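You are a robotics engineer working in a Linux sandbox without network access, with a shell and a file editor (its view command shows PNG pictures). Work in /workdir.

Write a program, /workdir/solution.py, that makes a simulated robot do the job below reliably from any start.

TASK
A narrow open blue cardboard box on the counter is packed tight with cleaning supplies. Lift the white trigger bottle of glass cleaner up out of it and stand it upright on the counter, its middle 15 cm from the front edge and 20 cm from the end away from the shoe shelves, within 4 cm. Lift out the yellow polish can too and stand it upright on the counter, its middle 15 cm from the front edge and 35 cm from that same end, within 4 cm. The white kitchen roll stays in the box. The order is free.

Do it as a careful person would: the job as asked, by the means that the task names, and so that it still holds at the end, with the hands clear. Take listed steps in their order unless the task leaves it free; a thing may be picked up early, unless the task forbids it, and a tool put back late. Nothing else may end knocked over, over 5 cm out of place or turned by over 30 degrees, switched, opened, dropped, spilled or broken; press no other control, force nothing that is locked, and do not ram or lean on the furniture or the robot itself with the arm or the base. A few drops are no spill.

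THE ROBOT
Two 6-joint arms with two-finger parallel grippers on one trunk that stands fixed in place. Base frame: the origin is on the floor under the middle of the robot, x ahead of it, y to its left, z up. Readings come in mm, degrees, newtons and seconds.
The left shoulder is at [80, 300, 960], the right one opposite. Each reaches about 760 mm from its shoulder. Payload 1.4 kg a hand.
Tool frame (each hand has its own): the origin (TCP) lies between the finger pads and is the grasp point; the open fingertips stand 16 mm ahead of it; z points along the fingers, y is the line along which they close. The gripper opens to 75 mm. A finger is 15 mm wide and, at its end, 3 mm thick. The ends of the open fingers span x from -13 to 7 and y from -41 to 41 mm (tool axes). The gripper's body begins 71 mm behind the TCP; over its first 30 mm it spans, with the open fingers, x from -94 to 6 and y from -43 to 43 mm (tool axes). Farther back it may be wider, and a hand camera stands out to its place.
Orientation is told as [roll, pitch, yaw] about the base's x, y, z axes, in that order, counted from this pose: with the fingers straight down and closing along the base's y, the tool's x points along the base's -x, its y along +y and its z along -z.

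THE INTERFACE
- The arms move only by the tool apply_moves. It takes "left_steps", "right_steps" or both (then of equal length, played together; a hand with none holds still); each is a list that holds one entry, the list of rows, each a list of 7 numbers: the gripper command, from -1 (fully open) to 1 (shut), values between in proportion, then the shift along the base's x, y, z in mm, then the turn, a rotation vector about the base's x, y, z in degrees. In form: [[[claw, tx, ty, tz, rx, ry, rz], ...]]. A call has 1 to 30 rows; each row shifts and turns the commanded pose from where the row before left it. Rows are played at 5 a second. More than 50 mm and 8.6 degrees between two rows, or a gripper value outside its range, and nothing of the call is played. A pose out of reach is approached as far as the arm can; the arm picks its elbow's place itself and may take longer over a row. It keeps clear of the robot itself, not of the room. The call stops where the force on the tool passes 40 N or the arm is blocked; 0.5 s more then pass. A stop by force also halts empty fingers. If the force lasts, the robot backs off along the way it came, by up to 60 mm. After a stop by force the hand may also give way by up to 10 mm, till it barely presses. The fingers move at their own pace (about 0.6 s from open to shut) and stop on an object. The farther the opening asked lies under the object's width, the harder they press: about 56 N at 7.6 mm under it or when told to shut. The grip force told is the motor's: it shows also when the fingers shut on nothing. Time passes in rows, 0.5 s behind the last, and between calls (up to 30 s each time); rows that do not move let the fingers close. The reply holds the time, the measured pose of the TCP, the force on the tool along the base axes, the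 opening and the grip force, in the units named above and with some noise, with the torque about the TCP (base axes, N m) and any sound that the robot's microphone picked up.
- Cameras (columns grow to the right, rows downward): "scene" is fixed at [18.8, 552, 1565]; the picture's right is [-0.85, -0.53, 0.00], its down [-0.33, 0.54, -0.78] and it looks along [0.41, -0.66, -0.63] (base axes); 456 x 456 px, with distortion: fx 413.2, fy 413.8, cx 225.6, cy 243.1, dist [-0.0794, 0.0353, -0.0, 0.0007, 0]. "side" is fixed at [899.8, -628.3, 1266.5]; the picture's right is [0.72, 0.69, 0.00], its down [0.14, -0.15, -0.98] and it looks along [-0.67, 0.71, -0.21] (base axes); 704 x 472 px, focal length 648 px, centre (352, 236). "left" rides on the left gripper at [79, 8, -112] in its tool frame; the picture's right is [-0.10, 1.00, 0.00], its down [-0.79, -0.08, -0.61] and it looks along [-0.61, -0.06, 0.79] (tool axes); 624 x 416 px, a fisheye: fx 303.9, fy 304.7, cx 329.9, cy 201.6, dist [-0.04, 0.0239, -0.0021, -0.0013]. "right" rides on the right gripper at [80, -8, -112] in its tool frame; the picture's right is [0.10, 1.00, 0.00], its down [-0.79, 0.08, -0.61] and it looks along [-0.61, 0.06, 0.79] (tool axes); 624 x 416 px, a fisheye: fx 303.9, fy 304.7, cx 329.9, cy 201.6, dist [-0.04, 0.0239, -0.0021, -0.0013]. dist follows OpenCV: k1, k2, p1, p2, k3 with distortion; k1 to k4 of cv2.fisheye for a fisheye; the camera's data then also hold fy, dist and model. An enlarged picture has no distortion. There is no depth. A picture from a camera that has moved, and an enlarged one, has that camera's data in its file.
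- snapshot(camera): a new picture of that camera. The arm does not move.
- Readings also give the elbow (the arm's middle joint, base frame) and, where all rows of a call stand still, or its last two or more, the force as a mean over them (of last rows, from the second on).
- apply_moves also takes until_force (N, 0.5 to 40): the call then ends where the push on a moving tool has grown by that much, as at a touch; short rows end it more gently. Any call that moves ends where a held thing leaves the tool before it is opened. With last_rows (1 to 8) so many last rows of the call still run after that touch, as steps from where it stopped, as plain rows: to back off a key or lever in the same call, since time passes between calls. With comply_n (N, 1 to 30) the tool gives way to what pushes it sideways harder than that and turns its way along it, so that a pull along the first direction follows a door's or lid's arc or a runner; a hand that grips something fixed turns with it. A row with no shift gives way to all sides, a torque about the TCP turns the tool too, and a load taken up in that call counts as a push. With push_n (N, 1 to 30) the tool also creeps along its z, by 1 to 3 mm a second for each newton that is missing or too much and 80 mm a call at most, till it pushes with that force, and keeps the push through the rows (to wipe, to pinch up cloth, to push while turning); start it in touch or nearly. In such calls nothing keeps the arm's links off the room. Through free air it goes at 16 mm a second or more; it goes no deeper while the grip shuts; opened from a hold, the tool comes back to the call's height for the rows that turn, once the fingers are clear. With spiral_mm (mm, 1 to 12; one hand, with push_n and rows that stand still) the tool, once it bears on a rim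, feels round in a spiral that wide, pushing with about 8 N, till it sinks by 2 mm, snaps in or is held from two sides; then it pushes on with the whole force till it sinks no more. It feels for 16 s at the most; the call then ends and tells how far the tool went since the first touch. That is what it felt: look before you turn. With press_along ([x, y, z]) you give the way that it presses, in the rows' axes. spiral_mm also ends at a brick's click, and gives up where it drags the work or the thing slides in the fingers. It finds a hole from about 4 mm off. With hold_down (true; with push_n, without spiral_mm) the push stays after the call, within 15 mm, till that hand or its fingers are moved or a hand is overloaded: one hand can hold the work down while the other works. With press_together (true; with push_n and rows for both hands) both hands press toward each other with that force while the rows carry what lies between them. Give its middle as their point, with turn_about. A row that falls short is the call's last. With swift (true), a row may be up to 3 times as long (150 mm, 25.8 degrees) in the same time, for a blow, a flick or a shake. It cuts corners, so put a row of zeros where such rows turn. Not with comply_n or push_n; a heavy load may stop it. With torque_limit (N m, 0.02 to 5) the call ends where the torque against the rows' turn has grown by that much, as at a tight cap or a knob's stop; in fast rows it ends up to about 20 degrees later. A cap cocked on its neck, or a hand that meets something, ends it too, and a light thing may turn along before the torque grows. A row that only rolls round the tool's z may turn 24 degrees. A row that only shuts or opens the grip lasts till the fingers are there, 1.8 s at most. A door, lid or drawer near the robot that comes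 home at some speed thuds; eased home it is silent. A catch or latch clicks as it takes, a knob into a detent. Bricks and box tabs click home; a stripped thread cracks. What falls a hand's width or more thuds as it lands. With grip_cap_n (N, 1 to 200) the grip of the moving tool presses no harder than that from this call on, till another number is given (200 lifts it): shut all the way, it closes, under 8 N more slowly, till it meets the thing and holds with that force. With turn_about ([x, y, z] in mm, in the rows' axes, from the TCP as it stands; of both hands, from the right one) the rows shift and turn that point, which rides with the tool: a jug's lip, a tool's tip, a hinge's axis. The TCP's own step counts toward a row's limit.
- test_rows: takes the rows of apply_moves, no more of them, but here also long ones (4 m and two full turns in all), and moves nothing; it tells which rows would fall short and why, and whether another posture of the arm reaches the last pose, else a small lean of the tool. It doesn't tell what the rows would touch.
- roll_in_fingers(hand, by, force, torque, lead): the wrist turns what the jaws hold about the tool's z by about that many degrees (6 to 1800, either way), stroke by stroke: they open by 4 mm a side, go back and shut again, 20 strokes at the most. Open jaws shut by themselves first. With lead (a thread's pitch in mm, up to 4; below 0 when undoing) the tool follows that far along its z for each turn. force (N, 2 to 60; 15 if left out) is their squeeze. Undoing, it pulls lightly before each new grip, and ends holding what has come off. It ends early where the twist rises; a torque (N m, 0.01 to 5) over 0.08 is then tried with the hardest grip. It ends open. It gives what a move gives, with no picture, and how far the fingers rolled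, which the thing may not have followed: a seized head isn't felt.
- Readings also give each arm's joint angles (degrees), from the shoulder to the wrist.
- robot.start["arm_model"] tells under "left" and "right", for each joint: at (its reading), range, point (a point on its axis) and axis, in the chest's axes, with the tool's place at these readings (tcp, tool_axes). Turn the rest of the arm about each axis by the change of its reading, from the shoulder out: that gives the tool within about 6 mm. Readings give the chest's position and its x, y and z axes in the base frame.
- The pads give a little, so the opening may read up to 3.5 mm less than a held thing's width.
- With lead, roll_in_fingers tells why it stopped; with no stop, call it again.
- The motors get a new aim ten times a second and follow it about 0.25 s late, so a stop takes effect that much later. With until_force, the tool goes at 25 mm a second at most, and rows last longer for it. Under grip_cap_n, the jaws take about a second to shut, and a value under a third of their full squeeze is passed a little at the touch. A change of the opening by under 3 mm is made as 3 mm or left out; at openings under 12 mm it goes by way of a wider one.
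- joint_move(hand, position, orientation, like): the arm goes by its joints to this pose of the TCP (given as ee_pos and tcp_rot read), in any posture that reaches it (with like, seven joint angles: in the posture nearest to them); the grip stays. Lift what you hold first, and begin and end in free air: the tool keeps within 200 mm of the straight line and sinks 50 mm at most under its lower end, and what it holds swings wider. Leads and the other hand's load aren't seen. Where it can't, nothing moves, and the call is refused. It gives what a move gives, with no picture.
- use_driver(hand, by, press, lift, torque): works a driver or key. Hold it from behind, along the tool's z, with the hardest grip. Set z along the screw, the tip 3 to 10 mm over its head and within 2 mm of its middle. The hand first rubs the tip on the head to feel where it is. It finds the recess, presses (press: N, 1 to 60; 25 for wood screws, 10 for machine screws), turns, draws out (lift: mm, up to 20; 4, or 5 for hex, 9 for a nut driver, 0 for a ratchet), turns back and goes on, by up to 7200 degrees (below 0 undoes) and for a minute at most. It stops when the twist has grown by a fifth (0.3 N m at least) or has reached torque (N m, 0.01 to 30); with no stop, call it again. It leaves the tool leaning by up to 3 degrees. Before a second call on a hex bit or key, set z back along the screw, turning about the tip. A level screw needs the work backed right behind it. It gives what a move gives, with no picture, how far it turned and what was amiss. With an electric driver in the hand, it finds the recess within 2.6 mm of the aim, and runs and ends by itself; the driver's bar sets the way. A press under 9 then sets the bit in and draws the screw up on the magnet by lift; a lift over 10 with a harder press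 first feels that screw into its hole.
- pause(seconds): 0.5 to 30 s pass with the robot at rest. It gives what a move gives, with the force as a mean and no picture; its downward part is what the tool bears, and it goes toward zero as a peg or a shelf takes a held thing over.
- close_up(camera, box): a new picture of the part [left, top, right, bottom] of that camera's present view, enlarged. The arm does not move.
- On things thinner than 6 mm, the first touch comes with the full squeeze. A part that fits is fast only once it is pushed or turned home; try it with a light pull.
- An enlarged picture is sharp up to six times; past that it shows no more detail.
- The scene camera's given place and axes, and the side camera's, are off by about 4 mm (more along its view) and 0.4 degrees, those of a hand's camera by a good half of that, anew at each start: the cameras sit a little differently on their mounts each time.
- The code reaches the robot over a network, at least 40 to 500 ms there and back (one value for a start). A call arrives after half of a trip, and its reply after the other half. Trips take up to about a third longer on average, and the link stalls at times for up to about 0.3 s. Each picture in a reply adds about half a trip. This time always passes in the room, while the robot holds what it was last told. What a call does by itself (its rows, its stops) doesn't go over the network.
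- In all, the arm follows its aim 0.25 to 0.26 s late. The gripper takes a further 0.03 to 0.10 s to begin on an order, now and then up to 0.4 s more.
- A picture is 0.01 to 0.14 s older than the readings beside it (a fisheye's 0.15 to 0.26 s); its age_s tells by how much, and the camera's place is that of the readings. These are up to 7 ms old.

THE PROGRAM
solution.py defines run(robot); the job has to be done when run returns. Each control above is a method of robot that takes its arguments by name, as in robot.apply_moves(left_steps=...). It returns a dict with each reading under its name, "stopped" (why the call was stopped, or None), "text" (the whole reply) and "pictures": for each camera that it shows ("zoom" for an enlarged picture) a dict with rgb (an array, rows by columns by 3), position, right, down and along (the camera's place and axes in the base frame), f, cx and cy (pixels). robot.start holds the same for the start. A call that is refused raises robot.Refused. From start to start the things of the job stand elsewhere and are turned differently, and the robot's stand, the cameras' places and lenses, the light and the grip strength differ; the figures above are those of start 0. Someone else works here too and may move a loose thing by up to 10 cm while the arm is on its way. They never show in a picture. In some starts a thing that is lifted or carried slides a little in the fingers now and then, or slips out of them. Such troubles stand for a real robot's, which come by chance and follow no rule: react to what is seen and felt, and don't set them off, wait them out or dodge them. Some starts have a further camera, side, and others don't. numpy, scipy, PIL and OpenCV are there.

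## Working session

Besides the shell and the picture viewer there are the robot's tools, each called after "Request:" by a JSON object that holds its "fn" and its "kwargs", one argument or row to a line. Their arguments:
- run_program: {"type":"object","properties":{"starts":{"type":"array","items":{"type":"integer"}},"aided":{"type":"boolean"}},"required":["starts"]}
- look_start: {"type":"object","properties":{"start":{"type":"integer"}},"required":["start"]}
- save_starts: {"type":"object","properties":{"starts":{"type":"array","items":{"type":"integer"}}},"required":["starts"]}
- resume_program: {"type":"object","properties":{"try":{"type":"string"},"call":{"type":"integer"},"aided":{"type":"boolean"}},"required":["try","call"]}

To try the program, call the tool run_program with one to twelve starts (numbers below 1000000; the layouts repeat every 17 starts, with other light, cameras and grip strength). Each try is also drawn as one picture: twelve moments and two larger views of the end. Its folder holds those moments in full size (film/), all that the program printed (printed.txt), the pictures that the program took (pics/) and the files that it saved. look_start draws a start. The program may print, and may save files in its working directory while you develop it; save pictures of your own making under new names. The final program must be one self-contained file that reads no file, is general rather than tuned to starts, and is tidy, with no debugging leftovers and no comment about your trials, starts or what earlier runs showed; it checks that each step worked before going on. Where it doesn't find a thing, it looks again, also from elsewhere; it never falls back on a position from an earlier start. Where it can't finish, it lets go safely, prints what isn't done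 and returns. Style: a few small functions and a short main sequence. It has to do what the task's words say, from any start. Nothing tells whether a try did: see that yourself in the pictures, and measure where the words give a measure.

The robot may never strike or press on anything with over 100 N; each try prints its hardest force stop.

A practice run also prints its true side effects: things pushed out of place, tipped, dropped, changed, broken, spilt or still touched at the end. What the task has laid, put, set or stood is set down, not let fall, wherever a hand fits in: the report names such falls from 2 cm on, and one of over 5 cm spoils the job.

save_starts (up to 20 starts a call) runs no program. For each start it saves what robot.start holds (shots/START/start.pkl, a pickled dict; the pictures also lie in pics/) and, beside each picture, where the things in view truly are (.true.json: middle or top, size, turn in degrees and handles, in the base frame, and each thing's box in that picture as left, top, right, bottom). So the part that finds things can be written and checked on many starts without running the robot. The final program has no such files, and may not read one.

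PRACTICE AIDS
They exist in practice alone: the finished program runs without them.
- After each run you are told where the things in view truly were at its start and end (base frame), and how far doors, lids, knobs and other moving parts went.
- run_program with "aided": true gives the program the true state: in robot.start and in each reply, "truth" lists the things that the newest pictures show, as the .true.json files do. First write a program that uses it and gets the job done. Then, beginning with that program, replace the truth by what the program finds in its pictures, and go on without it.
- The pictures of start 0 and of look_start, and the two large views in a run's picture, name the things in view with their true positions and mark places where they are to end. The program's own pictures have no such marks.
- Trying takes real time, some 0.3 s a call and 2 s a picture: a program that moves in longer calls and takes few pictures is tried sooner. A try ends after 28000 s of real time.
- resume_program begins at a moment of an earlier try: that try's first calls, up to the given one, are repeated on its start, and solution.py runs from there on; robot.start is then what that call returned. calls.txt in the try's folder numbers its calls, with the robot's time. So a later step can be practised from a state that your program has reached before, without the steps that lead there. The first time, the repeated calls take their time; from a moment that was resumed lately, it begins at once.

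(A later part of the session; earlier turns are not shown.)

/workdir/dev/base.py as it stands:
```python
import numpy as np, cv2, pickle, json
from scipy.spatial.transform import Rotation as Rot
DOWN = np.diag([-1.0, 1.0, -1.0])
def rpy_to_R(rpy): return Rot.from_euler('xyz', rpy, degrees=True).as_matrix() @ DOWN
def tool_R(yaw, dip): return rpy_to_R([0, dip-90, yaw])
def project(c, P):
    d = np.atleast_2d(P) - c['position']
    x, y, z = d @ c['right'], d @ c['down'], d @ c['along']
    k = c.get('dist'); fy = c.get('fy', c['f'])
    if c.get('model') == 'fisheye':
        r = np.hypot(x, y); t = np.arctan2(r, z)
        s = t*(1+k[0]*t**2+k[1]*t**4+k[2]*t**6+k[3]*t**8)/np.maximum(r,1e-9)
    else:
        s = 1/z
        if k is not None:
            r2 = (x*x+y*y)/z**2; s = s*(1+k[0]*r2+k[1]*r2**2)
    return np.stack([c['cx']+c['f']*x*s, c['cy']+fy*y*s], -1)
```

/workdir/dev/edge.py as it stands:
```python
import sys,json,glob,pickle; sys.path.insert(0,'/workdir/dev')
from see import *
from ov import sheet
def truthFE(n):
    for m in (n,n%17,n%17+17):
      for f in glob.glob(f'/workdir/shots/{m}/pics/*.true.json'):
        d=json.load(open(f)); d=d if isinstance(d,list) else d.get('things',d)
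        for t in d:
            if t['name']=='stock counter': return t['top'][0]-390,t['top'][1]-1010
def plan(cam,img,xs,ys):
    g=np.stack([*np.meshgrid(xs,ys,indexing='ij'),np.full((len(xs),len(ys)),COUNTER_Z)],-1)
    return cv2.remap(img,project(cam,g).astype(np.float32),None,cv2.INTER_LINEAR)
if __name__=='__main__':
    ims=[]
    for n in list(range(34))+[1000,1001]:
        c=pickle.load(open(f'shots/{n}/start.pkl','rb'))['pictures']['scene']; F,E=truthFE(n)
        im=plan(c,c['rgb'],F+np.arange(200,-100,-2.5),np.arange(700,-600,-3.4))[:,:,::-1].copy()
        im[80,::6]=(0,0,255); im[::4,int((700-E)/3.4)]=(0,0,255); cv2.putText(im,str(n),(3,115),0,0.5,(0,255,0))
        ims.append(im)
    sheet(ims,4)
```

```bash
cd /workdir; python dev/rep.py 014_start1; python dev/rep.py 014_start1 all 40 75;  python dev/rep.py 014_start1 all 125 175
```

```text
== 014_start1 370.0 -500.0
 front ('-2', np.float64(0.5))
 end 2 3
 end 2 5
 14 t19 l search gla 511 132 1099 a 2 2 -3 err 11 -10 -11
  choose left 511 -73 0
 19 t26 l approach gla 513 137 1109 a 1 -2 -2 err 13 -5 -1
 22 t28 l approach gla 513 140 1109 a 1 -2 -1 err 13 -2 -1
 25 t31 l approach gla 515 141 1112 a 0 -3 -1 err 15 -1 2
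 42 t59 snap carry<tra  gla inhand -10 0 -6 foot 1020 tilt 1 w31.6
 46 t65 snap carry<tra  gla inhand -9 2 -8 foot 1019 tilt 3 w31.6
 51 t73 snap carry<tra  gla inhand -12 3 -7 foot 1005 tilt 1 w31.6
 55 t79 snap carry<tra  gla inhand -12 -0 -10 foot 931 tilt 3 w31.6
 65 t94 snap set_down<  gla inhand -11 -1 -7 foot 889 tilt 1 w31.6
  transfer True
 70 t100 l  gla 518 -78 1108 a 1 -1 0 err 16 -4 2
  choose right 521 -293 890 0
 75 t109 r approach gla 504 -72 1116 a 3 -1 3 err 2 3 10
 78 t112 r approach gla 502 -74 1116 a 3 -3 2 err 0 1 10
 81 t115 r approach gla 504 -74 1117 a 3 -1 2 err 2 1 11
 95 t137 snap carry<tra  gla inhand 4 1 -18 foot 921 tilt 2 w32.8
97 141.8 r carry<transfer<g d[3 -42 -8] 505 -165 1120 y1 d8 r-1 w32.4 sag79 stopped in row 4 (right hand): the arm was blocked; the commanded pose
99 146.3 r carry<transfer<g d[-2 -49 37] 519 -253 1119 y-1 d8 r-1 w32.8 sag116 stopped in row 5 (right hand): the arm was blocked; the commanded pose
 101 t148 snap carry<tra  gla inhand -1 5 -16 foot 889 tilt 2 w32.8
114 170.6 r set_down<transfe d[-3 -0 -13] 525 -291 1117 y1 d-3 r0 w32.4 sag6 stopped in row 3 (right hand): the arm was blocked; the commanded pose
 116 t172 snap set_down<  gla inhand 3 3 -11 foot 890 tilt 0 w32.4
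  transfer True
 121 t178 r  gla 527 -285 1120 a 0 -3 2 err 1 4 14
 125 t184 l search fur 489 35 1015 a 0 4 -37 err -4 -4 -12
  choose right 519 -143 890 0
 130 t192 r approach fur 494 44 1038 a 3 1 -37 err 1 5 11
 133 t194 r approach fur 492 42 1036 a 3 -1 1 err -1 3 9
 136 t197 r approach fur 492 41 1037 a 3 -1 4 err -1 2 10
 149 t218 snap carry<tra  fur inhand 4 1 -10 foot 1015 tilt 1 w56.2
 152 t222 snap carry<tra  fur inhand 4 0 -11 foot 1020 tilt 2 w56.2
 156 t228 snap carry<tra  fur inhand 1 2 -11 foot 1014 tilt 2 w56.2
 160 t234 snap carry<tra  fur inhand 1 1 -10 foot 934 tilt 2 w56.2
 167 t244 snap set_down<  fur inhand 3 0 -8 foot 890 tilt 0 w56.2
  transfer True
 172 t251 r  fur 512 -139 1028 a 3 3 3 err -14 3 5
== 014_start1 370.0 -500.0
30 40.8 l lift<carry<trans d[3 0 14] 514 140 1114 y-1 d1 r0 w31.6 sag0 
31 42.4 l lift<carry<trans d[2 1 14] 515 140 1114 y-1 d3 r1 w31.6 sag13 
32 44.0 l lift<carry<trans d[0 1 14] 515 140 1115 y-1 d3 r1 w31.6 sag26 
33 45.5 l lift<carry<trans d[0 1 14] 516 140 1116 y-1 d2 r1 w31.6 sag40 
34 47.1 l lift<carry<trans d[-1 1 14] 516 144 1116 y-0 d2 r2 w31.6 sag53 
35 48.6 l lift<carry<trans d[-1 -2 14] 517 143 1118 y-0 d2 r2 w31.6 sag67 
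36 50.2 l lift<carry<trans d[-2 -1 14] 519 141 1130 y-0 d0 r0 w31.6 sag78 
37 51.8 l lift<carry<trans d[-4 1 14] 520 140 1137 y-1 d0 r0 w31.6 sag80 
38 53.6 l lift<carry<trans d[-5 2 25] 519 139 1160 y-1 d0 r0 w31.6 sag88 
39 55.5 l lift<carry<trans d[-4 2 25] 517 140 1186 y-1 d-0 r-0 w31.6 sag90 
40 57.3 l lift<carry<trans d[-2 1 25] 516 141 1219 y-1 d-1 r-1 w31.6 sag89 
41 58.8 l lift<carry<trans d[-1 1 15] 512 143 1242 y-1 d-1 r-1 w31.6 sag81 
 42 t59 snap carry<tra  gla inhand -10 0 -6 foot 1020 tilt 1 w31.6
43 61.3 l carry<transfer<g d[-42 -2 -9] 474 138 1237 y-1 d-0 r1 w31.6 sag72 
44 63.0 l carry<transfer<g d[-49 4 -4] 423 142 1244 y-0 d-2 r1 w31.6 sag69 
45 64.8 l carry<transfer<g d[-42 -1 -10] 379 142 1243 y-1 d-2 r1 w31.6 sag59 
 46 t65 snap carry<tra  gla inhand -9 2 -8 foot 1019 tilt 3 w31.6
47 67.3 l carry<transfer<g d[2 -52 -9] 375 94 1228 y-6 d0 r0 w31.6 sag50 
48 69.3 l carry<transfer<g d[6 -55 6] 381 38 1229 y-13 d1 r0 w31.6 sag55 
49 71.1 l carry<transfer<g d[-0 -51 5] 380 -16 1229 y-19 d1 r-0 w31.6 sag61 
50 72.8 l carry<transfer<g d[0 -48 5] 381 -63 1228 y-24 d1 r-0 w31.6 sag65 
 51 t73 snap carry<tra  gla inhand -12 3 -7 foot 1005 tilt 1 w31.6
== 014_start1 370.0 -500.0
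87 125.8 r lift<carry<trans d[1 -2 14] 503 -72 1120 y3 d2 r-1 w32.8 sag13 
88 127.5 r lift<carry<trans d[0 -2 14] 503 -72 1120 y3 d2 r-1 w32.8 sag26 
89 129.1 r lift<carry<trans d[0 -2 14] 504 -74 1121 y2 d2 r-2 w32.8 sag40 
90 130.7 r lift<carry<trans d[-1 -0 14] 504 -76 1122 y2 d2 r-2 w32.8 sag53 
91 132.3 r lift<carry<trans d[-1 2 14] 505 -75 1127 y2 d1 r-1 w32.8 sag66 
92 133.8 r lift<carry<trans d[-2 1 14] 507 -72 1138 y2 d0 r-0 w32.8 sag76 
93 135.4 r lift<carry<trans d[-3 -2 14] 508 -71 1147 y2 d0 r-0 w32.8 sag78 
94 137.0 r lift<carry<trans d[-4 -3 12] 505 -73 1155 y2 d0 r-0 w32.8 sag83 
 95 t137 snap carry<tra  gla inhand 4 1 -18 foot 921 tilt 2 w32.8
96 139.5 r carry<transfer<g d[2 -45 3] 508 -119 1166 y2 d0 r1 w32.8 sag87 
97 141.8 r carry<transfer<g d[3 -42 -8] 505 -165 1120 y1 d8 r-1 w32.4 sag79 stopped in row 4 (right hand): the arm was blocked; the commanded pose
98 143.8 r carry<transfer<g d[9 -41 39] 520 -200 1121 y2 d6 r-0 w32.8 sag79 
99 146.3 r carry<transfer<g d[-2 -49 37] 519 -253 1119 y-1 d8 r-1 w32.8 sag116 stopped in row 5 (right hand): the arm was blocked; the commanded pose
100 148.3 r carry<transfer<g d[2 -40 39] 523 -289 1121 y1 d7 r1 w32.8 sag116 
 101 t148 snap carry<tra  gla inhand -1 5 -16 foot 889 tilt 2 w32.8
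102 150.8 r set_down<transfe d[-3 -5 -13] 523 -291 1120 y1 d-2 r1 w32.4 sag154 
103 152.4 r set_down<transfe d[-2 -3 -13] 521 -292 1119 y1 d-2 r0 w32.4 sag142 
104 154.0 r set_down<transfe d[-0 -2 -13] 521 -292 1119 y0 d-2 r0 w32.4 sag129 
105 155.7 r set_down<transfe d[-0 -1 -13] 520 -293 1118 y0 d-2 r0 w32.4 sag117 
106 157.2 r set_down<transfe d[0 -0 -13] 520 -293 1118 y0 d-2 r0 w32.4 sag105 
107 158.8 r set_down<transfe d[0 -0 -13] 520 -293 1117 y-0 d-2 r0 w32.4 sag92 
108 160.5 r set_down<transfe d[0 -0 -13] 520 -293 1116 y-0 d-2 r0 w32.4 sag80 
109 162.1 r set_down<transfe d[0 -0 -13] 522 -293 1115 y0 d-2 r0 w32.4 sag67 
110 163.6 r set_down<transfe d[-1 -0 -13] 523 -293 1115 y0 d-2 r0 w32.4 sag55 
111 165.2 r set_down<transfe d[-2 -0 -13] 523 -293 1114 y0 d-2 r-0 w32.4 sag43 
112 166.8 r set_down<transfe d[-3 -0 -13] 523 -293 1113 y0 d-2 r-0 w32.4 sag31 
113 168.4 r set_down<transfe d[-3 -0 -13] 524 -293 1113 y0 d-2 r-0 w32.4 sag18 
114 170.6 r set_down<transfe d[-3 -0 -13] 525 -291 1117 y1 d-3 r0 w32.4 sag6 stopped in row 3 (right hand): the arm was blocked; the commanded pose
115 172.1 r set_down<transfe d[-4 -2 -13] 523 -292 1117 y0 d-3 r0 w32.4 sag6 
 116 t172 snap set_down<  gla inhand 3 3 -11 foot 890 tilt 0 w32.4
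```

```bash
cd /workdir; python dev/rep.py 014_start9 all 0 95 | cut -c1-110
```

```text
== 014_start9 370.0 -400.0
1 1.8 l unfold d[-20 0 0] 225 468 1035 y-1 d61 r-0 w74.9 sag0 
2 3.7 r unfold d[-27 0 116] 283 -301 1002 y0 d60 r0 w74.9 sag0 
3 6.7 l perch d[47 -91 95] 271 378 1130 y21 d10 r0 w74.9 sag-0 
 front ('-6', np.float64(0.0))
5 8.4 r find_corner d[-3 -29 78] 274 -330 1079 y-1 d65 r-0 w74.9 sag-2 
 6 t8 snap find_corn 
 end -6 16
8 10.8 r reach<find_corne d[170 -19 -89] 442 -349 989 y1 d56 r0 w74.9 sag-0 
 9 t11 snap find_corn 
 end -6 16
11 13.7 r perch d[-170 -28 141] 276 -378 1133 y-20 d10 r-0 w74.9 sag1 
12 16.0 l perch<search d[1 -155 0] 272 223 1127 y-19 d10 r0 w74.9 sag-0 
 13 t16 snap search 
 14 t16 l search gla 432 173 1150 a 5 -5 -2 err -9 -12 40
15 18.9 l perch<search d[-0 154 3] 271 375 1128 y18 d11 r0 w74.9 sag3 
  choose left 504 -60 0
17 21.1 l reach<approach<t d[22 -197 22] 295 182 1157 y-0 d-1 r-1 w74.9 sag5 
 18 t21 snap approach< 
 19 t21 l approach gla 427 176 1139 a -0 -4 0 err -14 -9 29
20 23.2 l reach<approach<t d[42 -7 -18] 336 171 1138 y-1 d0 r1 w74.9 sag-3 
 21 t23 snap approach< 
 22 t23 l approach gla 428 179 1142 a 0 -5 1 err -13 -6 32
23 25.3 l reach<approach<t d[42 8 4] 376 181 1136 y1 d1 r0 w74.9 sag-1 
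24 26.3 l reach<approach<t d[2 -2 6] 378 178 1142 y1 d-0 r-0 w74.9 sag5 
 25 t26 snap approach<  gla inhand 63 7 -32 foot 894 tilt 0 w74.9
 26 t26 l approach gla 428 179 1141 a 1 -7 0 err -13 -6 31
27 28.8 l reach<approach<t d[47 1 -1] 424 179 1140 y1 d-0 r-0 w74.9 sag5 
 28 t29 snap transfer<  gla inhand 17 6 -30 foot 894 tilt 0 w74.9
29 31.5 l jaws<transfer<g d[0 0 0] 425 180 1141 y1 d-0 r-0 w32.7 sag6 
 30 t32 snap transfer<  gla inhand 15 5 -31 foot 894 tilt 0 w32.7
31 32.9 l lift<carry<trans d[3 -1 14] 428 178 1142 y1 d2 r1 w32.3 sag0 
32 34.1 l lift<carry<trans d[0 0 14] 428 178 1143 y-0 d3 r1 w32.3 sag13 
33 35.4 l lift<carry<trans d[0 1 14] 428 178 1144 y-0 d2 r2 w32.3 sag26 
34 36.6 l lift<carry<trans d[-0 1 14] 428 177 1145 y0 d2 r2 w32.3 sag39 
35 38.4 l lift<carry<trans d[0 2 14] 428 179 1142 y0 d3 r1 w32.3 sag52 stopped in row 3 (left hand): the arm w
36 39.6 l lift<carry<trans d[-0 0 14] 429 178 1143 y-0 d2 r2 w32.3 sag52 
37 40.9 l lift<carry<trans d[-1 1 14] 428 178 1144 y-0 d2 r2 w32.3 sag65 
38 42.6 l lift<carry<trans d[-1 1 14] 428 177 1142 y-0 d3 r1 w32.3 sag78 stopped in row 3 (left hand): the arm
39 43.8 l lift<carry<trans d[-0 2 14] 428 178 1143 y0 d2 r2 w32.3 sag78 
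40 45.1 l lift<carry<trans d[-1 1 14] 428 177 1144 y0 d2 r2 w32.3 sag90 
41 46.3 l lift<carry<trans d[-1 2 14] 429 178 1145 y0 d2 r2 w32.3 sag103 
42 47.6 l lift<carry<trans d[-1 0 14] 428 178 1145 y1 d2 r1 w32.3 sag116 
43 49.3 l lift<carry<trans d[-1 0 14] 427 179 1142 y0 d3 r1 w32.3 sag130 stopped in row 3 (left hand): the arm
44 50.6 l lift<carry<trans d[1 0 14] 428 179 1143 y0 d3 r2 w32.3 sag130 
45 51.8 l lift<carry<trans d[0 0 14] 428 178 1144 y0 d2 r2 w32.3 sag143 
46 53.0 l lift<carry<trans d[-0 1 14] 428 179 1145 y0 d2 r2 w32.3 sag156 
47 54.3 l lift<carry<trans d[-1 0 14] 429 178 1146 y0 d2 r2 w32.3 sag169 
48 55.5 l lift<carry<trans d[-1 0 14] 429 179 1147 y1 d2 r1 w32.3 sag182 
49 57.2 l lift<carry<trans d[-1 0 14] 428 177 1142 y0 d4 r1 w32.3 sag195 stopped in row 3 (left hand): the arm
50 58.5 l lift<carry<trans d[-0 2 14] 429 177 1144 y-0 d2 r2 w32.3 sag195 
51 60.2 l lift<carry<trans d[-1 2 14] 428 176 1142 y-0 d3 r1 w32.3 sag207 stopped in row 3 (left hand): the ar
52 61.5 l lift<carry<trans d[-1 3 14] 429 177 1143 y-0 d2 r2 w32.3 sag207 
53 62.7 l lift<carry<trans d[-1 2 14] 428 178 1144 y0 d2 r2 w32.3 sag220 
54 64.0 l lift<carry<trans d[-0 1 14] 428 177 1145 y0 d2 r2 w32.3 sag234 
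55 65.2 l lift<carry<trans d[-0 2 14] 429 179 1146 y1 d2 r1 w32.3 sag247 
56 67.0 l lift<carry<trans d[-1 -0 14] 427 179 1142 y0 d3 r1 w32.3 sag260 stopped in row 3 (left hand): the ar
57 68.2 l lift<carry<trans d[1 0 14] 428 178 1143 y0 d2 r2 w32.3 sag260 
58 69.4 l lift<carry<trans d[-0 1 14] 428 179 1144 y0 d2 r2 w32.3 sag273 
59 70.7 l lift<carry<trans d[-0 -0 14] 428 179 1145 y1 d2 r2 w32.3 sag286 
60 71.9 l lift<carry<trans d[-0 0 14] 428 179 1146 y1 d2 r2 w32.3 sag299 
61 73.7 l set_down<transfe d[0 0 -13] 429 180 1141 y1 d-0 r-0 w32.3 sag312 stopped in row 3 (left hand): the a
62 74.9 l set_down<transfe d[-0 -1 -13] 429 180 1141 y1 d-2 r-1 w32.3 sag312 
63 76.2 l set_down<transfe d[-0 -1 -13] 428 179 1140 y1 d-2 r-1 w32.3 sag300 
64 77.4 l set_down<transfe d[0 0 -13] 429 180 1139 y1 d-2 r-1 w32.3 sag288 
65 78.6 l set_down<transfe d[-0 -1 -13] 429 178 1138 y1 d-2 r-1 w32.3 sag276 
66 79.9 l set_down<transfe d[-1 1 -13] 430 179 1137 y1 d-2 r-1 w32.3 sag264 
67 81.1 l set_down<transfe d[-2 -0 -13] 431 178 1136 y1 d-2 r-1 w32.3 sag252 
68 82.3 l set_down<transfe d[-3 1 -13] 432 178 1135 y1 d-2 r-1 w32.3 sag240 
69 83.6 l set_down<transfe d[-3 1 -13] 432 178 1133 y1 d-2 r-1 w32.3 sag228 
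70 84.8 l set_down<transfe d[-3 1 -13] 432 176 1129 y1 d-2 r-1 w32.3 sag217 
71 86.0 l set_down<transfe d[-4 3 -13] 432 177 1128 y1 d-2 r-1 w32.3 sag208 
72 87.3 l set_down<transfe d[-4 2 -13] 433 176 1127 y0 d-2 r-1 w32.3 sag196 
73 89.0 l set_down<transfe d[-4 2 -13] 434 178 1138 y1 d-5 r-1 w32.3 sag184 stopped in row 3 (left hand): the 
74 90.3 l set_down<transfe d[-5 1 -13] 431 179 1139 y1 d-2 r-1 w32.3 sag184 
75 91.5 l set_down<transfe d[-2 0 -13] 430 178 1138 y1 d-2 r-1 w32.3 sag169 
76 92.7 l set_down<transfe d[-2 1 -13] 430 178 1138 y1 d-2 r-1 w32.3 sag157 
77 94.0 l set_down<transfe d[-2 1 -13] 430 178 1137 y0 d-2 r-1 w32.3 sag145 
```

```bash
cd /workdir; python - <<'E'
import pickle,numpy as np
L=pickle.load(open('runs/014_start9/log.pkl','rb'))
print(L[35][2]['text']); print(L[34][2]['text'])
tp=0
for i in range(29,62):
    tag,h,r,kw=L[i]
    if 't' not in r or tag.startswith('snap'): continue
    print(i,'%.2f'%(r['t']-tp),'B' if r['stopped'] else ' ',r[h+'_ft_force'],r[h+'_torque'],[round(a,1) for k,a in enumerate(r[h+'_joint angles']) if k!=2]); tp=r['t']
E
head -c 1500 runs/014_start9/calls.txt; ls runs/014_start9
```

```text
t: 38.4
left_ee_pos: [428.1, 178.7, 1141.5]
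left_tcp_rot: [13.5, -86.7, -13.1]
left_ft_force: [-0.4, 0.5, 0.5]
left_torque: [-0.14, -0.13, 0.05]
left_grip_width: 32.3
left_grasp_force: 56.1
left_joint angles: [31.0, -24.0, 0.0, 128.0, -10.3, 121.3, 1.2]
left_elbow: [-15.0, 344.9, 1201.1]
right_ee_pos: [276.2, -378.2, 1132.3]
right_tcp_rot: [-0.6, -80.3, -18.9]
right_ft_force: [-0.5, 0.0, 0.2]
right_torque: [-0.01, 0.04, 0.01]
right_grip_width: 74.9
right_grasp_force: 0.2
right_joint angles: [-20.5, -62.3, 0.0, 134.2, 27.8, 89.0, -0.3]
right_elbow: [-139.9, -225.0, 1083.1]
left joints allow a turn about the tool's z of: [110.0, -110.0]
chest position: [-0.1, 0.2, 959.9]
chest axes: [[1.0, 0.0, 0.0], [0.0, 1.0, 0.0], [0.0, 0.0, 1.0]]
stops so far: 1
stopped in row 3 (left hand): the arm was blocked; the commanded pose is now the measured one
t: 36.6
left_ee_pos: [427.6, 176.7, 1145.1]
left_tcp_rot: [35.3, -87.3, -35.3]
left_ft_force: [-2.7, 2.3, -6.7]
left_torque: [-0.03, -0.04, -0.13]
left_grip_width: 32.3
left_grasp_force: 56.2
left_joint angles: [31.4, -24.1, 0.0, 128.4, -11.6, 121.4, -0.2]
left_elbow: [-15.2, 346.0, 1201.0]
right_ee_pos: [276.1, -378.5, 1132.4]
right_tcp_rot: [-0.4, -80.3, -19.2]
right_ft_force: [-1.0, 0.8, 0.9]
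right_torque: [-0.02, 0.05, 0.04]
right_grip_width: 74.9
right_grasp_force: 0.1
right_joint angles: [-20.5, -62.3, 0.0, 134.2, 27.8, 89.1, -0.2]
right_elbow: [-139.9, -225.0, 1083.1]
left joints allow a turn about the tool's z of: [110.0, -110.0]
chest position: [0.0, 0.2, 959.9]
chest axes: [[1.0, 0.0, -0.0001], [0.0, 1.0, 0.0], [0.0001, 0.0, 1.0]]
29 31.50   [-2.1, 0.8, -0.5] [-0.04, -0.11, -0.04] [31.5, -25.3, 132.3, -17.3, 122.2, 0.0]
31 1.40   [-3.0, 1.2, -3.0] [-0.04, -0.21, 0.08] [31.4, -24.3, 129.8, -13.4, 121.9, 0.0]
32 1.20   [-2.4, 0.3, -5.0] [-0.02, -0.27, 0.03] [31.1, -24.3, 128.6, -11.4, 121.0, 0.1]
33 1.30   [-2.0, 0.6, -3.8] [-0.07, -0.13, 0.02] [31.2, -24.3, 128.6, -11.7, 121.1, -0.2]
34 1.20   [-2.7, 2.3, -6.7] [-0.03, -0.04, -0.13] [31.4, -24.1, 128.4, -11.6, 121.4, -0.2]
35 1.80 B [-0.4, 0.5, 0.5] [-0.14, -0.13, 0.05] [31.0, -24.0, 128.0, -10.3, 121.3, 1.2]
36 1.20   [0.8, -0.3, 0.3] [-0.06, 0.04, -0.01] [31.1, -24.1, 128.7, -12.0, 121.0, -0.1]
37 1.30   [1.7, -0.6, 0.9] [-0.04, -0.02, -0.13] [31.2, -24.1, 128.7, -12.2, 121.1, -0.4]
38 1.70 B [0.0, -0.6, -0.4] [-0.13, 0.0, -0.02] [31.2, -24.1, 128.8, -11.7, 121.0, 0.2]
39 1.20   [0.1, -0.9, -0.7] [-0.1, -0.09, -0.04] [31.1, -24.1, 128.8, -12.1, 121.1, -0.2]
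40 1.30   [2.6, -1.3, -1.5] [0.05, -0.05, -0.07] [31.3, -24.1, 128.8, -12.3, 121.4, -0.4]
41 1.20   [1.8, -1.1, -6.0] [-0.06, -0.27, -0.04] [31.2, -24.1, 128.7, -12.4, 121.4, -0.4]
42 1.30   [1.8, -0.6, -9.4] [-0.03, -0.29, -0.05] [31.3, -24.1, 128.6, -12.4, 121.8, -0.1]
43 1.70 B [-0.6, -0.3, 0.7] [-0.17, 0.11, 0.03] [31.2, -24.1, 128.1, -10.1, 121.5, 0.8]
44 1.30   [-0.5, 0.2, 0.1] [-0.05, 0.02, -0.01] [31.2, -24.1, 128.3, -11.0, 121.4, -0.1]
45 1.20   [0.8, -0.7, -1.2] [0.03, 0.16, -0.05] [31.4, -24.1, 128.7, -12.1, 121.6, -0.6]
46 1.20   [-0.6, -0.4, -4.2] [0.04, -0.03, -0.02] [31.2, -24.1, 128.8, -12.5, 121.6, -0.8]
47 1.30   [-0.9, 1.4, -9.2] [0.02, -0.24, -0.05] [31.3, -24.1, 128.7, -12.7, 121.7, -0.6]
48 1.20   [-1.1, -0.9, -11.1] [0.01, -0.19, -0.05] [31.0, -24.0, 128.0, -11.5, 121.5, 0.6]
49 1.70 B [0.5, 0.4, -0.6] [-0.16, -0.16, 0.02] [31.1, -23.8, 127.1, -8.8, 121.0, 1.3]
50 1.30   [1.7, -0.5, 0.1] [0.0, 0.29, -0.02] [31.2, -24.0, 128.6, -12.0, 121.0, -0.4]
51 1.70 B [0.3, -0.2, -0.3] [-0.1, 0.07, 0.02] [31.3, -24.0, 128.6, -11.5, 120.9, 0.1]
52 1.30   [1.2, -2.2, -1.2] [-0.1, -0.14, 0.03] [31.2, -24.0, 128.5, -11.7, 120.9, -0.2]
53 1.20   [3.2, -1.4, -1.2] [0.1, -0.04, -0.08] [31.2, -24.2, 128.8, -12.2, 121.2, -0.3]
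54 1.30   [1.9, -1.0, -4.8] [-0.08, -0.22, -0.08] [31.4, -24.1, 128.7, -12.4, 121.5, -0.4]
55 1.20   [-3.3, 1.9, -10.2] [-0.03, -0.26, -0.13] [31.2, -24.1, 128.6, -12.4, 121.7, -0.1]
56 1.80 B [-1.6, 0.1, -0.5] [-0.17, 0.09, 0.03] [31.2, -24.1, 128.0, -10.0, 121.4, 0.8]
57 1.20   [0.5, -0.7, -0.3] [0.0, 0.09, -0.06] [31.2, -24.2, 128.6, -11.6, 121.1, -0.4]
58 1.20   [0.6, -1.0, -2.1] [0.07, 0.14, -0.03] [31.2, -24.2, 128.8, -12.1, 121.4, -0.6]
59 1.30   [-2.1, 0.7, -6.4] [-0.01, -0.23, -0.04] [31.4, -24.1, 128.7, -12.3, 121.9, -0.5]
60 1.20   [-0.9, 0.6, -7.7] [0.05, -0.22, -0.08] [31.4, -24.1, 128.7, -12.5, 121.9, -0.7]
61 1.80 B [0.0, -0.3, 0.2] [-0.11, 0.08, 0.05] [31.2, -24.4, 131.7, -17.5, 122.2, 0.4]
1 1.8 s apply_moves
2 3.7 s apply_moves
3 6.7 s apply_moves
4 8.4 s apply_moves
5 8.5 s snapshot
6 10.8 s apply_moves
7 10.9 s snapshot
8 13.7 s apply_moves
9 16.0 s apply_moves
10 16.1 s snapshot
11 18.9 s apply_moves
12 21.1 s apply_moves
13 21.2 s snapshot
14 23.2 s apply_moves
15 23.3 s snapshot
16 25.3 s apply_moves
17 26.3 s apply_moves
18 26.4 s snapshot
19 28.8 s apply_moves
20 28.9 s snapshot
21 31.5 s apply_moves
22 31.6 s snapshot
23 32.9 s apply_moves
24 34.1 s apply_moves
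25 35.4 s apply_moves
26 36.6 s apply_moves
27 38.4 s apply_moves
28 39.6 s apply_moves
29 40.9 s apply_moves
30 42.6 s apply_moves
31 43.8 s apply_moves
32 45.1 s apply_moves
33 46.3 s apply_moves
34 47.6 s apply_moves
35 49.3 s apply_moves
36 50.6 s apply_moves
37 51.8 s apply_moves
38 53.0 s apply_moves
39 54.3 s apply_moves
40 55.5 s apply_moves
41 57.2 s apply_moves
42 58.5 s apply_moves
43 60.2 s apply_moves
44 61.5 s apply_moves
45 62.7 s apply_moves
46 64.0 s apply_moves
47 65.2 s apply_moves
48 67.0 s apply_moves
49 68.2 s apply_moves
50 69.4 s apply_moves
51 70.7 s apply_moves
52 71.9 s apply_moves
53 73.7 s apply_moves
54 74.9 s apply_moves
55 76.2 s apply_moves
56 77.4 s apply_moves
57 78.6 s apply_moves
58 79.9 s apply_moves
59 81.1 s apply_moves
60 82.3 s apply_moves
61 83.6 s apply_moves
62 84.8 s apply_moves
63 86.0 s apply_moves
64 87.3 s apply_moves
65 89.0 s apply_moves
66 90.3 s apply_moves
67 91.5 s apply_moves
68 92.7 s apply_moves
69 94.0 s apply_moves
70 95.2 s apply_movecalls.txt
film
film.png
log.pkl
pics
printed.txt
solution.py
```

```bash
cd /workdir; python dev/rep.py 014_start12 all 30 150 | cut -c1-100 | sed 's/<carry<trans//; s/<transfer<g//; s/stopped in row/B/; s/(left hand)://' | head -90; for s in 1 9 12; do python - <<E
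import pickle,collections
L=pickle.load(open('runs/014_start$s/log.pkl','rb')); C=collections.Counter()
for tag,h,r,kw in L:
    if kw and tag.split('<')[0] in('lift','carry','set_down'):
        k=(h,'can' if r[h+'_grip_width']>45 else 'bot',tag.split('<')[0]); C[k+('n',)]+=1; C[k+('B',)]+='blocked' in (r['stopped'] or '')
print($s,[(k[:3],C[k[:3]+('B',)],C[k]) for k in C if k[3]=='n'])
E
done
```

```text
== 014_start12 470.0 -450.0
29 31.2 l reach<approach<t d[-60 1 -38] 571 258 1125 y-1 d-3 r-0 w75.1 sag-1 
30 32.2 l reach<approach<t d[-7 1 -18] 564 258 1108 y0 d0 r0 w75.1 sag-19 
 31 t32 snap approach<  gla inhand 37 -0 2 foot 894 tilt 0 w75.1
 32 t32 l approach gla 614 257 1094 a -2 -3 -0 err 13 -1 -16
33 34.1 l reach<approach<t d[1 -1 -14] 561 259 1079 y0 d3 r0 w75.1 sag-19 
34 35.1 l reach<approach<t d[3 -2 15] 564 258 1090 y-0 d0 r-0 w75.1 sag-5 
35 36.1 l reach<approach<t d[1 -0 4] 564 258 1090 y-0 d0 r-0 w75.1 sag-1 
 36 t36 snap approach<  gla inhand 37 -0 20 foot 894 tilt 0 w75.1
 37 t36 l approach gla 615 257 1111 a -2 -0 -1 err 14 -1 1
38 38.0 l reach<approach<t d[1 -0 20] 567 256 1105 y-1 d1 r-0 w75.1 sag3 
39 39.0 l reach<approach<t d[-2 2 6] 565 258 1112 y-1 d-0 r-0 w75.1 sag9 
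 40 t39 snap approach<  gla inhand 36 -0 -2 foot 894 tilt 0 w75.1
 41 t39 l approach gla 619 258 1113 a -3 -8 -0 err 18 -0 3
42 41.7 l reach<approach<t d[51 -0 1] 612 256 1126 y-1 d-2 r-0 w75.1 sag8 
43 42.9 l reach<approach<t d[3 2 -13] 615 257 1125 y-0 d-2 r-0 w75.1 sag-5 
44 43.9 l reach<approach<t d[1 1 -12] 617 258 1113 y-0 d0 r0 w75.1 sag-17 
 45 t44 snap transfer<  gla inhand -13 0 -4 foot 893 tilt 1 w75.1
46 46.2 l jaws d[0 0 0] 618 259 1111 y-0 d0 r0 w31.7 sag-17 
 47 t46 snap transfer<  gla inhand -13 -3 -2 foot 893 tilt 2 w31.7
48 47.6 l lift d[1 -1 14] 618 259 1112 y-0 d2 r0 w31.7 sag0 
49 48.8 l lift d[1 -1 14] 619 258 1113 y-0 d2 r0 w31.7 sag13 
50 50.0 l lift d[-0 -0 14] 619 259 1113 y-0 d2 r0 w31.7 sag26 
51 51.2 l lift d[-1 -1 14] 619 258 1114 y-0 d2 r0 w31.7 sag40 
52 52.5 l lift d[-1 -0 14] 619 258 1115 y-0 d2 r0 w31.7 sag53 
53 53.7 l lift d[-0 0 14] 619 258 1115 y-0 d2 r0 w31.7 sag66 
54 54.9 l lift d[-0 -0 14] 619 258 1116 y-0 d2 r0 w31.7 sag80 
55 56.1 l lift d[-1 -0 14] 619 258 1116 y-0 d3 r0 w31.7 sag93 
56 57.3 l lift d[-0 0 14] 621 258 1125 y-0 d1 r0 w31.7 sag107 
57 58.5 l lift d[-2 0 14] 623 258 1135 y-0 d-0 r0 w31.7 sag112 
58 60.4 l lift d[-4 -0 25] 621 258 1115 y-0 d7 r1 w31.9 sag116 B 4 (left ha
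59 61.6 l lift d[-3 -0 14] 623 257 1116 y-0 d2 r0 w31.7 sag116 
60 62.9 l lift d[-4 0 14] 622 257 1116 y-0 d2 r0 w31.7 sag129 
61 64.1 l lift d[-3 1 14] 622 257 1117 y-0 d2 r0 w31.7 sag143 
62 65.3 l lift d[-3 0 14] 620 258 1118 y-0 d2 r0 w31.7 sag156 
63 67.0 l lift d[-1 -0 14] 619 257 1114 y-0 d3 r0 w31.7 sag169 B 3 (left ha
64 68.2 l lift d[-1 1 14] 619 258 1115 y-0 d2 r0 w31.7 sag169 
65 69.4 l lift d[-0 0 14] 619 258 1116 y-0 d2 r0 w31.7 sag183 
66 70.6 l lift d[-0 -0 14] 619 258 1116 y-0 d2 r0 w31.7 sag196 
67 71.9 l lift d[-0 0 14] 619 258 1116 y-0 d2 r0 w31.7 sag210 
68 73.1 l lift d[-0 0 14] 619 257 1117 y-0 d2 r0 w31.7 sag224 
69 74.3 l lift d[0 1 14] 619 258 1117 y-0 d2 r0 w31.7 sag237 
70 75.5 l lift d[-0 0 14] 620 258 1124 y-0 d1 r0 w31.7 sag250 
71 76.8 l lift d[-2 -0 14] 621 257 1131 y-0 d1 r0 w31.7 sag258 
72 78.6 l lift d[-3 0 14] 619 258 1114 y-0 d6 r1 w31.5 sag264 B 3 (left han
73 79.8 l lift d[-0 -1 14] 620 258 1114 y-0 d2 r0 w31.5 sag264 
74 81.0 l lift d[-1 0 14] 620 257 1115 y-0 d2 r0 w31.5 sag278 
75 82.2 l lift d[-1 0 14] 620 258 1116 y-0 d2 r0 w31.5 sag292 
76 83.5 l lift d[-1 -0 14] 620 258 1116 y-0 d2 r0 w31.5 sag305 
77 84.7 l lift d[-1 -1 14] 620 258 1116 y-0 d2 r0 w31.5 sag318 
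78 86.4 l set_down<transfe d[0 0 -13] 620 257 1113 y-1 d0 r-0 w31.5 sag332 B 3 (left ha
79 87.6 l set_down<transfe d[0 0 -13] 619 257 1113 y-1 d-1 r-0 w31.5 sag332 
80 88.8 l set_down<transfe d[1 0 -13] 619 257 1112 y-0 d-2 r-0 w31.5 sag320 
81 90.0 l set_down<transfe d[1 0 -13] 620 258 1111 y-0 d-2 r-0 w31.5 sag307 
82 91.2 l set_down<transfe d[-0 -0 -13] 621 258 1111 y-0 d-2 r-0 w31.5 sag295 
83 92.5 l set_down<transfe d[-1 -0 -13] 622 257 1110 y-0 d-2 r-0 w31.5 sag282 
84 93.7 l set_down<transfe d[-2 0 -13] 622 258 1110 y-0 d-2 r-0 w31.5 sag270 
85 94.9 l set_down<transfe d[-3 -0 -13] 623 257 1110 y-0 d-2 r-0 w31.5 sag257 
86 96.6 l set_down<transfe d[-3 0 -13] 623 258 1113 y-0 d-3 r-0 w31.5 sag244 B 3 (left 
87 97.8 l set_down<transfe d[-3 -0 -13] 623 258 1113 y-0 d-3 r-0 w31.5 sag244 
88 99.0 l set_down<transfe d[-3 -0 -13] 622 257 1112 y-0 d-2 r-0 w31.5 sag232 
89 100.2 l set_down<transfe d[-2 0 -13] 622 257 1112 y-0 d-2 r-0 w31.5 sag220 
90 101.5 l set_down<transfe d[-2 0 -13] 622 257 1111 y-0 d-2 r-0 w31.5 sag207 
91 102.8 l set_down<transfe d[-2 1 -13] 622 257 1110 y-0 d-2 r-0 w31.5 sag195 
92 104.1 l set_down<transfe d[-2 0 -13] 622 257 1110 y-0 d-2 r-0 w31.5 sag182 
93 105.8 l set_down<transfe d[-2 0 -13] 622 257 1113 y-0 d-3 r-0 w31.5 sag170 B 3 (left
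94 107.0 l set_down<transfe d[-2 1 -13] 622 257 1112 y-0 d-2 r-0 w31.5 sag170 
95 108.2 l set_down<transfe d[-2 1 -13] 621 258 1112 y-0 d-2 r-0 w31.5 sag157 
96 109.5 l set_down<transfe d[-2 -0 -13] 621 257 1111 y-0 d-2 r-0 w31.5 sag145 
97 110.7 l set_down<transfe d[-2 0 -13] 621 257 1111 y-0 d-2 r-0 w31.5 sag132 
98 111.9 l set_down<transfe d[-2 0 -13] 622 258 1111 y-0 d-2 r-0 w31.5 sag120 
99 113.1 l set_down<transfe d[-2 -0 -13] 622 257 1110 y-0 d-2 r-0 w31.5 sag107 
100 114.8 l set_down<transfe d[-2 0 -13] 622 257 1113 y-0 d-2 r-0 w31.5 sag95 B 3 (left
101 116.0 l set_down<transfe d[-2 0 -13] 622 257 1112 y-0 d-2 r-0 w31.5 sag95 
102 117.3 l set_down<transfe d[-2 0 -13] 621 257 1112 y-0 d-2 r-0 w31.5 sag82 
103 118.5 l set_down<transfe d[-1 1 -13] 622 258 1111 y-0 d-2 r-0 w31.5 sag70 
104 119.7 l set_down<transfe d[-2 -0 -13] 622 256 1111 y-0 d-2 r-0 w31.5 sag58 
105 120.9 l set_down<transfe d[-2 1 -13] 621 258 1110 y-0 d-2 r-0 w31.5 sag45 
106 122.1 l set_down<transfe d[-2 -0 -13] 621 257 1110 y-0 d-2 r-0 w31.5 sag33 
107 123.8 l set_down<transfe d[-2 0 -13] 622 258 1113 y-0 d-3 r-0 w31.5 sag20 B 3 (left
 108 t124 snap set_down<  gla inhand -19 -1 -5 foot 892 tilt 5 w31.5
109 126.9 l jaws<set_down<tr d[0 0 0] 621 256 1113 y-0 d-3 r-0 w74.9 sag20 
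  transfer False
111 129.4 l withdraw d[-130 1 0] 494 258 1112 y-0 d0 r-0 w75.1 sag20 
 112 t129 snap  
 113 t129 l  gla 600 258 1105 a -1 -1 1 err 8 -2 -5
114 132.6 l perch d[-223 119 18] 270 379 1124 y20 d10 r0 w75.1 sag22 
  choose left 571 0 0
116 135.0 l reach<approach<t d[190 -124 -19] 457 256 1102 y1 d1 r0 w75.1 sag28 
 117 t135 snap approach< 
1 [(('left', 'bot', 'lift'), 0, 12), (('left', 'bot', 'carry'), 0, 10), (('left', 'bot', 'set_down'), 0, 9), (('right', 'bot', 'lift'), 0, 9), (('right', 'bot', 'carry'), 2, 5), (('right', 'bot', 'set_down'), 1, 14), (('right', 'can', 'lift'), 0, 8), (('right', 'can', 'carry'), 0, 8), (('right', 'can', 'set_down'), 0, 6)]
9 [(('left', 'bot', 'lift'), 42, 210), (('left', 'bot', 'set_down'), 17, 200), (('left', 'can', 'lift'), 0, 9), (('left', 'can', 'carry'), 0, 7), (('left', 'can', 'set_down'), 0, 6)]
12 [(('left', 'bot', 'lift'), 12, 141), (('left', 'bot', 'set_down'), 17, 130), (('left', 'bot', 'carry'), 0, 10), (('right', 'bot', 'lift'), 4, 30), (('right', 'bot', 'set_down'), 3, 30), (('left', 'can', 'lift'), 0, 9), (('left', 'can', 'carry'), 0, 7)]
```

```bash
cd /workdir; cat > solution.py <<'E'
import numpy as np
from scipy.spatial.transform import Rotation as Rot
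def R_(r): return Rot.from_euler('xyz',r['left_tcp_rot'],degrees=True)
def run(robot):
    r=robot.start; p0=np.array(r['left_ee_pos']); R0=R_(r)
    Z=[1.0,0,0,0,0,0,0]
    variants={'zero':(1,{}),'plain':(0,{}),'zero4':(4,{}),'until':(0,dict(until_force=40)),'swift':(0,dict(swift=True)),'comply':(0,dict(comply_n=30)),'torque':(0,dict(torque_limit=5))}
    for name,(nz,kw) in variants.items():
        lag=0; up=1; out=[]
        for i in range(26):
            p=np.array(r['left_ee_pos']); d=np.array([p0[0]-p[0],p0[1]-p[1],14*up]); rv=(R0*R_(r).inv()).as_rotvec(degrees=True)
            t=r['t']
            try: r=robot.apply_moves(left_steps=[[[1.0,*map(float,d/2),*map(float,rv/2)]]*2+[Z]*nz],**kw)
            except robot.Refused as e: out.append(str(e)[:60]); break
            if r['stopped']: out.append('B%d(%s,%.1fs)'%(lag+14*up,r['stopped'][15:16]+r['stopped'][30:42],r['t']-t)); lag=0; up=1
            else:
                lag+=14*up-(r['left_ee_pos'][2]-p[2]); out.append('%d'%lag)
                if lag>75 or r['left_ee_pos'][2]>p0[2]+12: up=-1
                if lag<30: up=1
        print(name,*out)
        r=robot.apply_moves(left_steps=[[[1.0,0,0,-lag/4,0,float(lag*0.155/4),0]]*4])
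E
```

```text
(no output)
```

Request:
{"fn": "resume_program", "kwargs": {
  "try": "014_start9",
  "call": 21
}}

```text
start 9: the program ran to its end; ended at 279 s after 189 calls; force stops 0; side effects: glass spray is still touched; picture: runs/015_start9/film.png
truly, at the start (base frame, mm): glass cleaner bottle middle [438.0, 185.0, 1029.0], turned 0.0 degrees; stock counter top [760.0, 610.0, 890.0], turned -90.0 degrees; furniture polish can middle [428.0, 98.0, 991.0], turned 112.0 degrees; kitchen roll middle [440.0, 284.0, 1009.0], turned -90.0 degrees; glass cleaner bottle trigger middle [401.0, 185.0, 1119.0], turned to -0.0 degrees (shut 0.0, open 20.0); dune sandal box middle [440.0, 200.0, 937.0], turned 0.0 degrees; dust cloth middle [705.0, -295.0, 893.0], its own corners [[639.0, -241.0, 891.0], [638.0, -246.0, 893.0], [641.0, -246.0, 894.0], [645.0, -241.0, 896.0]], 27% lying open; top care unit drawer middle [601.0, -70.0, 761.0], slid to 0.0 (shut 0.0, open 465.0); lid middle [428.0, 98.0, 1084.0], turned 112.0 degrees
truly, at the end (base frame, mm): glass cleaner bottle middle [428.0, 183.0, 1031.0], turned 0.0 degrees; stock counter top [760.0, 610.0, 890.0], turned -90.0 degrees; furniture polish can middle [420.0, 100.0, 991.0], turned 114.0 degrees; kitchen roll middle [428.0, 287.0, 1009.0], turned -89.0 degrees; glass cleaner bottle trigger middle [398.0, 184.0, 1124.0], turned to -0.0 degrees (shut 0.0, open 20.0); lid middle [420.0, 100.0, 1084.0], turned 114.0 degrees; dune sandal box middle [429.0, 202.0, 937.0], turned 1.0 degrees; gauge slider middle [715.0, 172.0, 915.0], slid to -0.0 (shut 0.0, open 100.0); foam applicator middle [700.0, 85.0, 903.0]; shoe gauge middle [695.0, 330.0, 910.0], turned -90.0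 degrees; crepe suede brush middle [700.0, -5.0, 905.0], turned -6.0 degrees; HELD stamp middle [835.0, 140.0, 926.0], turned -98.0 degrees
truly, parts that move: glass cleaner bottle trigger turns from 0 (shut) to 20 (open) degrees: -0 at the start, -0 to -0 on the way, -0 at the end; top care unit drawer slides from 0 (shut) to 465 (open) mm: 0 at the start, 0 to 0 on the way, 0 at the end; parcel scale tare button slides from 0 (shut) to 2 (open) mm: -0 at the start, -0 to -0 on the way, -0 at the end; gauge slider slides from 0 (shut) to 100 (open) mm: -0 at the start, -0 to -0 on the way, -0 at the end
zero 13 26 39 51 B65(3the arm was ,1.7s) 12 25 38 51 B65(3the arm was ,1.8s) 12 26 B40(3the arm was ,1.8s) 13 26 39 52 65 B79(3the arm was ,1.7s) 12 25 B39(3the arm was ,1.7s) 12 26 39 52
plain 12 26 39 52 B66(2the arm was ,1.6s) 12 25 38 51 B65(2the arm was ,1.7s) 12 25 38 52 64 B78(2the arm was ,1.5s) 12 25 38 51 62 B48(2the arm was ,1.6s) 13 25 38 51
zero4 13 26 39 52 B66(6the arm was ,2.4s) 12 25 B39(6the arm was ,2.4s) 12 26 39 52 65 B51(6the arm was ,2.3s) 13 25 38 51 B65(6the arm was ,2.4s) 12 25 38 51 64 B50(6the arm was ,2.3s) 12
until 13 25 38 51 B65(2the arm was ,1.7s) 12 25 38 B52(2the arm was ,1.8s) 13 25 38 52 64 B50(2the arm was ,1.7s) 12 25 38 51 64 B50(2the arm was ,1.7s) 13 25 38 51 64
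swift 13 26 B40(2the arm was ,1.5s) 12 26 39 B53(2the arm was ,1.7s) 12 25 39 52 B66(2the arm was ,1.6s) 12 25 38 52 61 B47(2the arm was ,1.5s) 12 25 38 51 B65(2the arm was ,1.7s) 12 25 38
comply 13 26 39 52 B38(2the arm was ,1.6s) 13 25 38 51 B65(2the arm was ,1.6s) 12 25 38 52 63 B49(2the arm was ,1.5s) 12 25 38 51 B65(2the arm was ,1.7s) 12 25 38 51 B65(2the arm was ,1.6s)
torque 12 26 B40(2the arm was ,1.5s) 13 25 39 52 63 B49(2the arm was ,1.5s) 12 25 38 B52(2the arm was ,1.6s) 12 25 B39(2the arm was ,1.5s) 12 25 38 51 B65(2the arm was ,1.6s) 12 25 39 B53(2the arm was ,1.6s) 13
```

```bash
cd /workdir; cat runs/015*/printed.txt | sed 's/: the arm was//g'
```

```text
zero 13 26 39 51 B65(3the arm was ,1.7s) 12 25 38 51 B65(3the arm was ,1.8s) 12 26 B40(3the arm was ,1.8s) 13 26 39 52 65 B79(3the arm was ,1.7s) 12 25 B39(3the arm was ,1.7s) 12 26 39 52
plain 12 26 39 52 B66(2the arm was ,1.6s) 12 25 38 51 B65(2the arm was ,1.7s) 12 25 38 52 64 B78(2the arm was ,1.5s) 12 25 38 51 62 B48(2the arm was ,1.6s) 13 25 38 51
zero4 13 26 39 52 B66(6the arm was ,2.4s) 12 25 B39(6the arm was ,2.4s) 12 26 39 52 65 B51(6the arm was ,2.3s) 13 25 38 51 B65(6the arm was ,2.4s) 12 25 38 51 64 B50(6the arm was ,2.3s) 12
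until 13 25 38 51 B65(2the arm was ,1.7s) 12 25 38 B52(2the arm was ,1.8s) 13 25 38 52 64 B50(2the arm was ,1.7s) 12 25 38 51 64 B50(2the arm was ,1.7s) 13 25 38 51 64
swift 13 26 B40(2the arm was ,1.5s) 12 26 39 B53(2the arm was ,1.7s) 12 25 39 52 B66(2the arm was ,1.6s) 12 25 38 52 61 B47(2the arm was ,1.5s) 12 25 38 51 B65(2the arm was ,1.7s) 12 25 38
comply 13 26 39 52 B38(2the arm was ,1.6s) 13 25 38 51 B65(2the arm was ,1.6s) 12 25 38 52 63 B49(2the arm was ,1.5s) 12 25 38 51 B65(2the arm was ,1.7s) 12 25 38 51 B65(2the arm was ,1.6s)
torque 12 26 B40(2the arm was ,1.5s) 13 25 39 52 63 B49(2the arm was ,1.5s) 12 25 38 B52(2the arm was ,1.6s) 12 25 B39(2the arm was ,1.5s) 12 25 38 51 B65(2the arm was ,1.6s) 12 25 39 B53(2the arm was ,1.6s) 13
```

```bash
cd /workdir; grep -n " 137.0 s" runs/014_start1/calls.txt; cat > solution.py <<'E'
import numpy as np
from scipy.spatial.transform import Rotation as Rot
H='right'
def R_(r): return Rot.from_euler('xyz',r[H+'_tcp_rot'],degrees=True)
def run(robot):
    r=robot.start; p0=np.array(r[H+'_ee_pos']); R0=R_(r)
    def call(d,rv,n=3,**kw):
        return robot.apply_moves(**{H+'_steps':[[[1.0,*[float(v)/n for v in d],*[float(v)/n for v in rv]]]*n]},**kw)
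    variants={'y40':((0,40,0),(0,0,0)),'y2':((0,2,0),(0,0,0)),'y10':((0,10,0),(0,0,0)),'z20':((0,0,20),(0,0,0)),'x30':((30,0,0),(0,0,0)),'y40roll1':((0,40,0),(1,0,0)),'y40yaw8':((0,40,0),(0,0,8)),'yaw8':((0,0,0),(0,0,8)),'pitch3':((0,0,0),(0,-3,0))}
    for name,(d,rv) in variants.items():
        out=[]
        for i in range(12):
            s=(-1,1)[i%2] if d[1] else (1,-1)[i%2]; p=np.array(r[H+'_ee_pos']); R=R_(r)
            r=call(np.array(d)*s,np.array(rv)*s)
            if r['stopped']:
                out.append('B')
                for k in range(6):
                    up=85 if r['stopped'] else 0
                    e=(p0+np.array(d)*s*(i%2==0))-r[H+'_ee_pos']; e[2]=up+(e[2] if not up else 30)
                    r=call(e,(R0*R_(r).inv()).as_rotvec(degrees=True) if not up else (0,-13,0),n=4)
                    out.append('b' if r['stopped'] else '.')
                    if not r['stopped'] and abs(r[H+'_ee_pos'][2]-p0[2])<12: break
            else: out.append('%.0f/%.1f/F%.0f'%(np.linalg.norm(r[H+'_ee_pos']-p),np.degrees((R_(r)*R.inv()).magnitude()),r[H+'_ft_force'][2]))
        print(name,*out,'z',r[H+'_ee_pos'][2])
E
```

```text
80:80 137.0 s apply_moves
```

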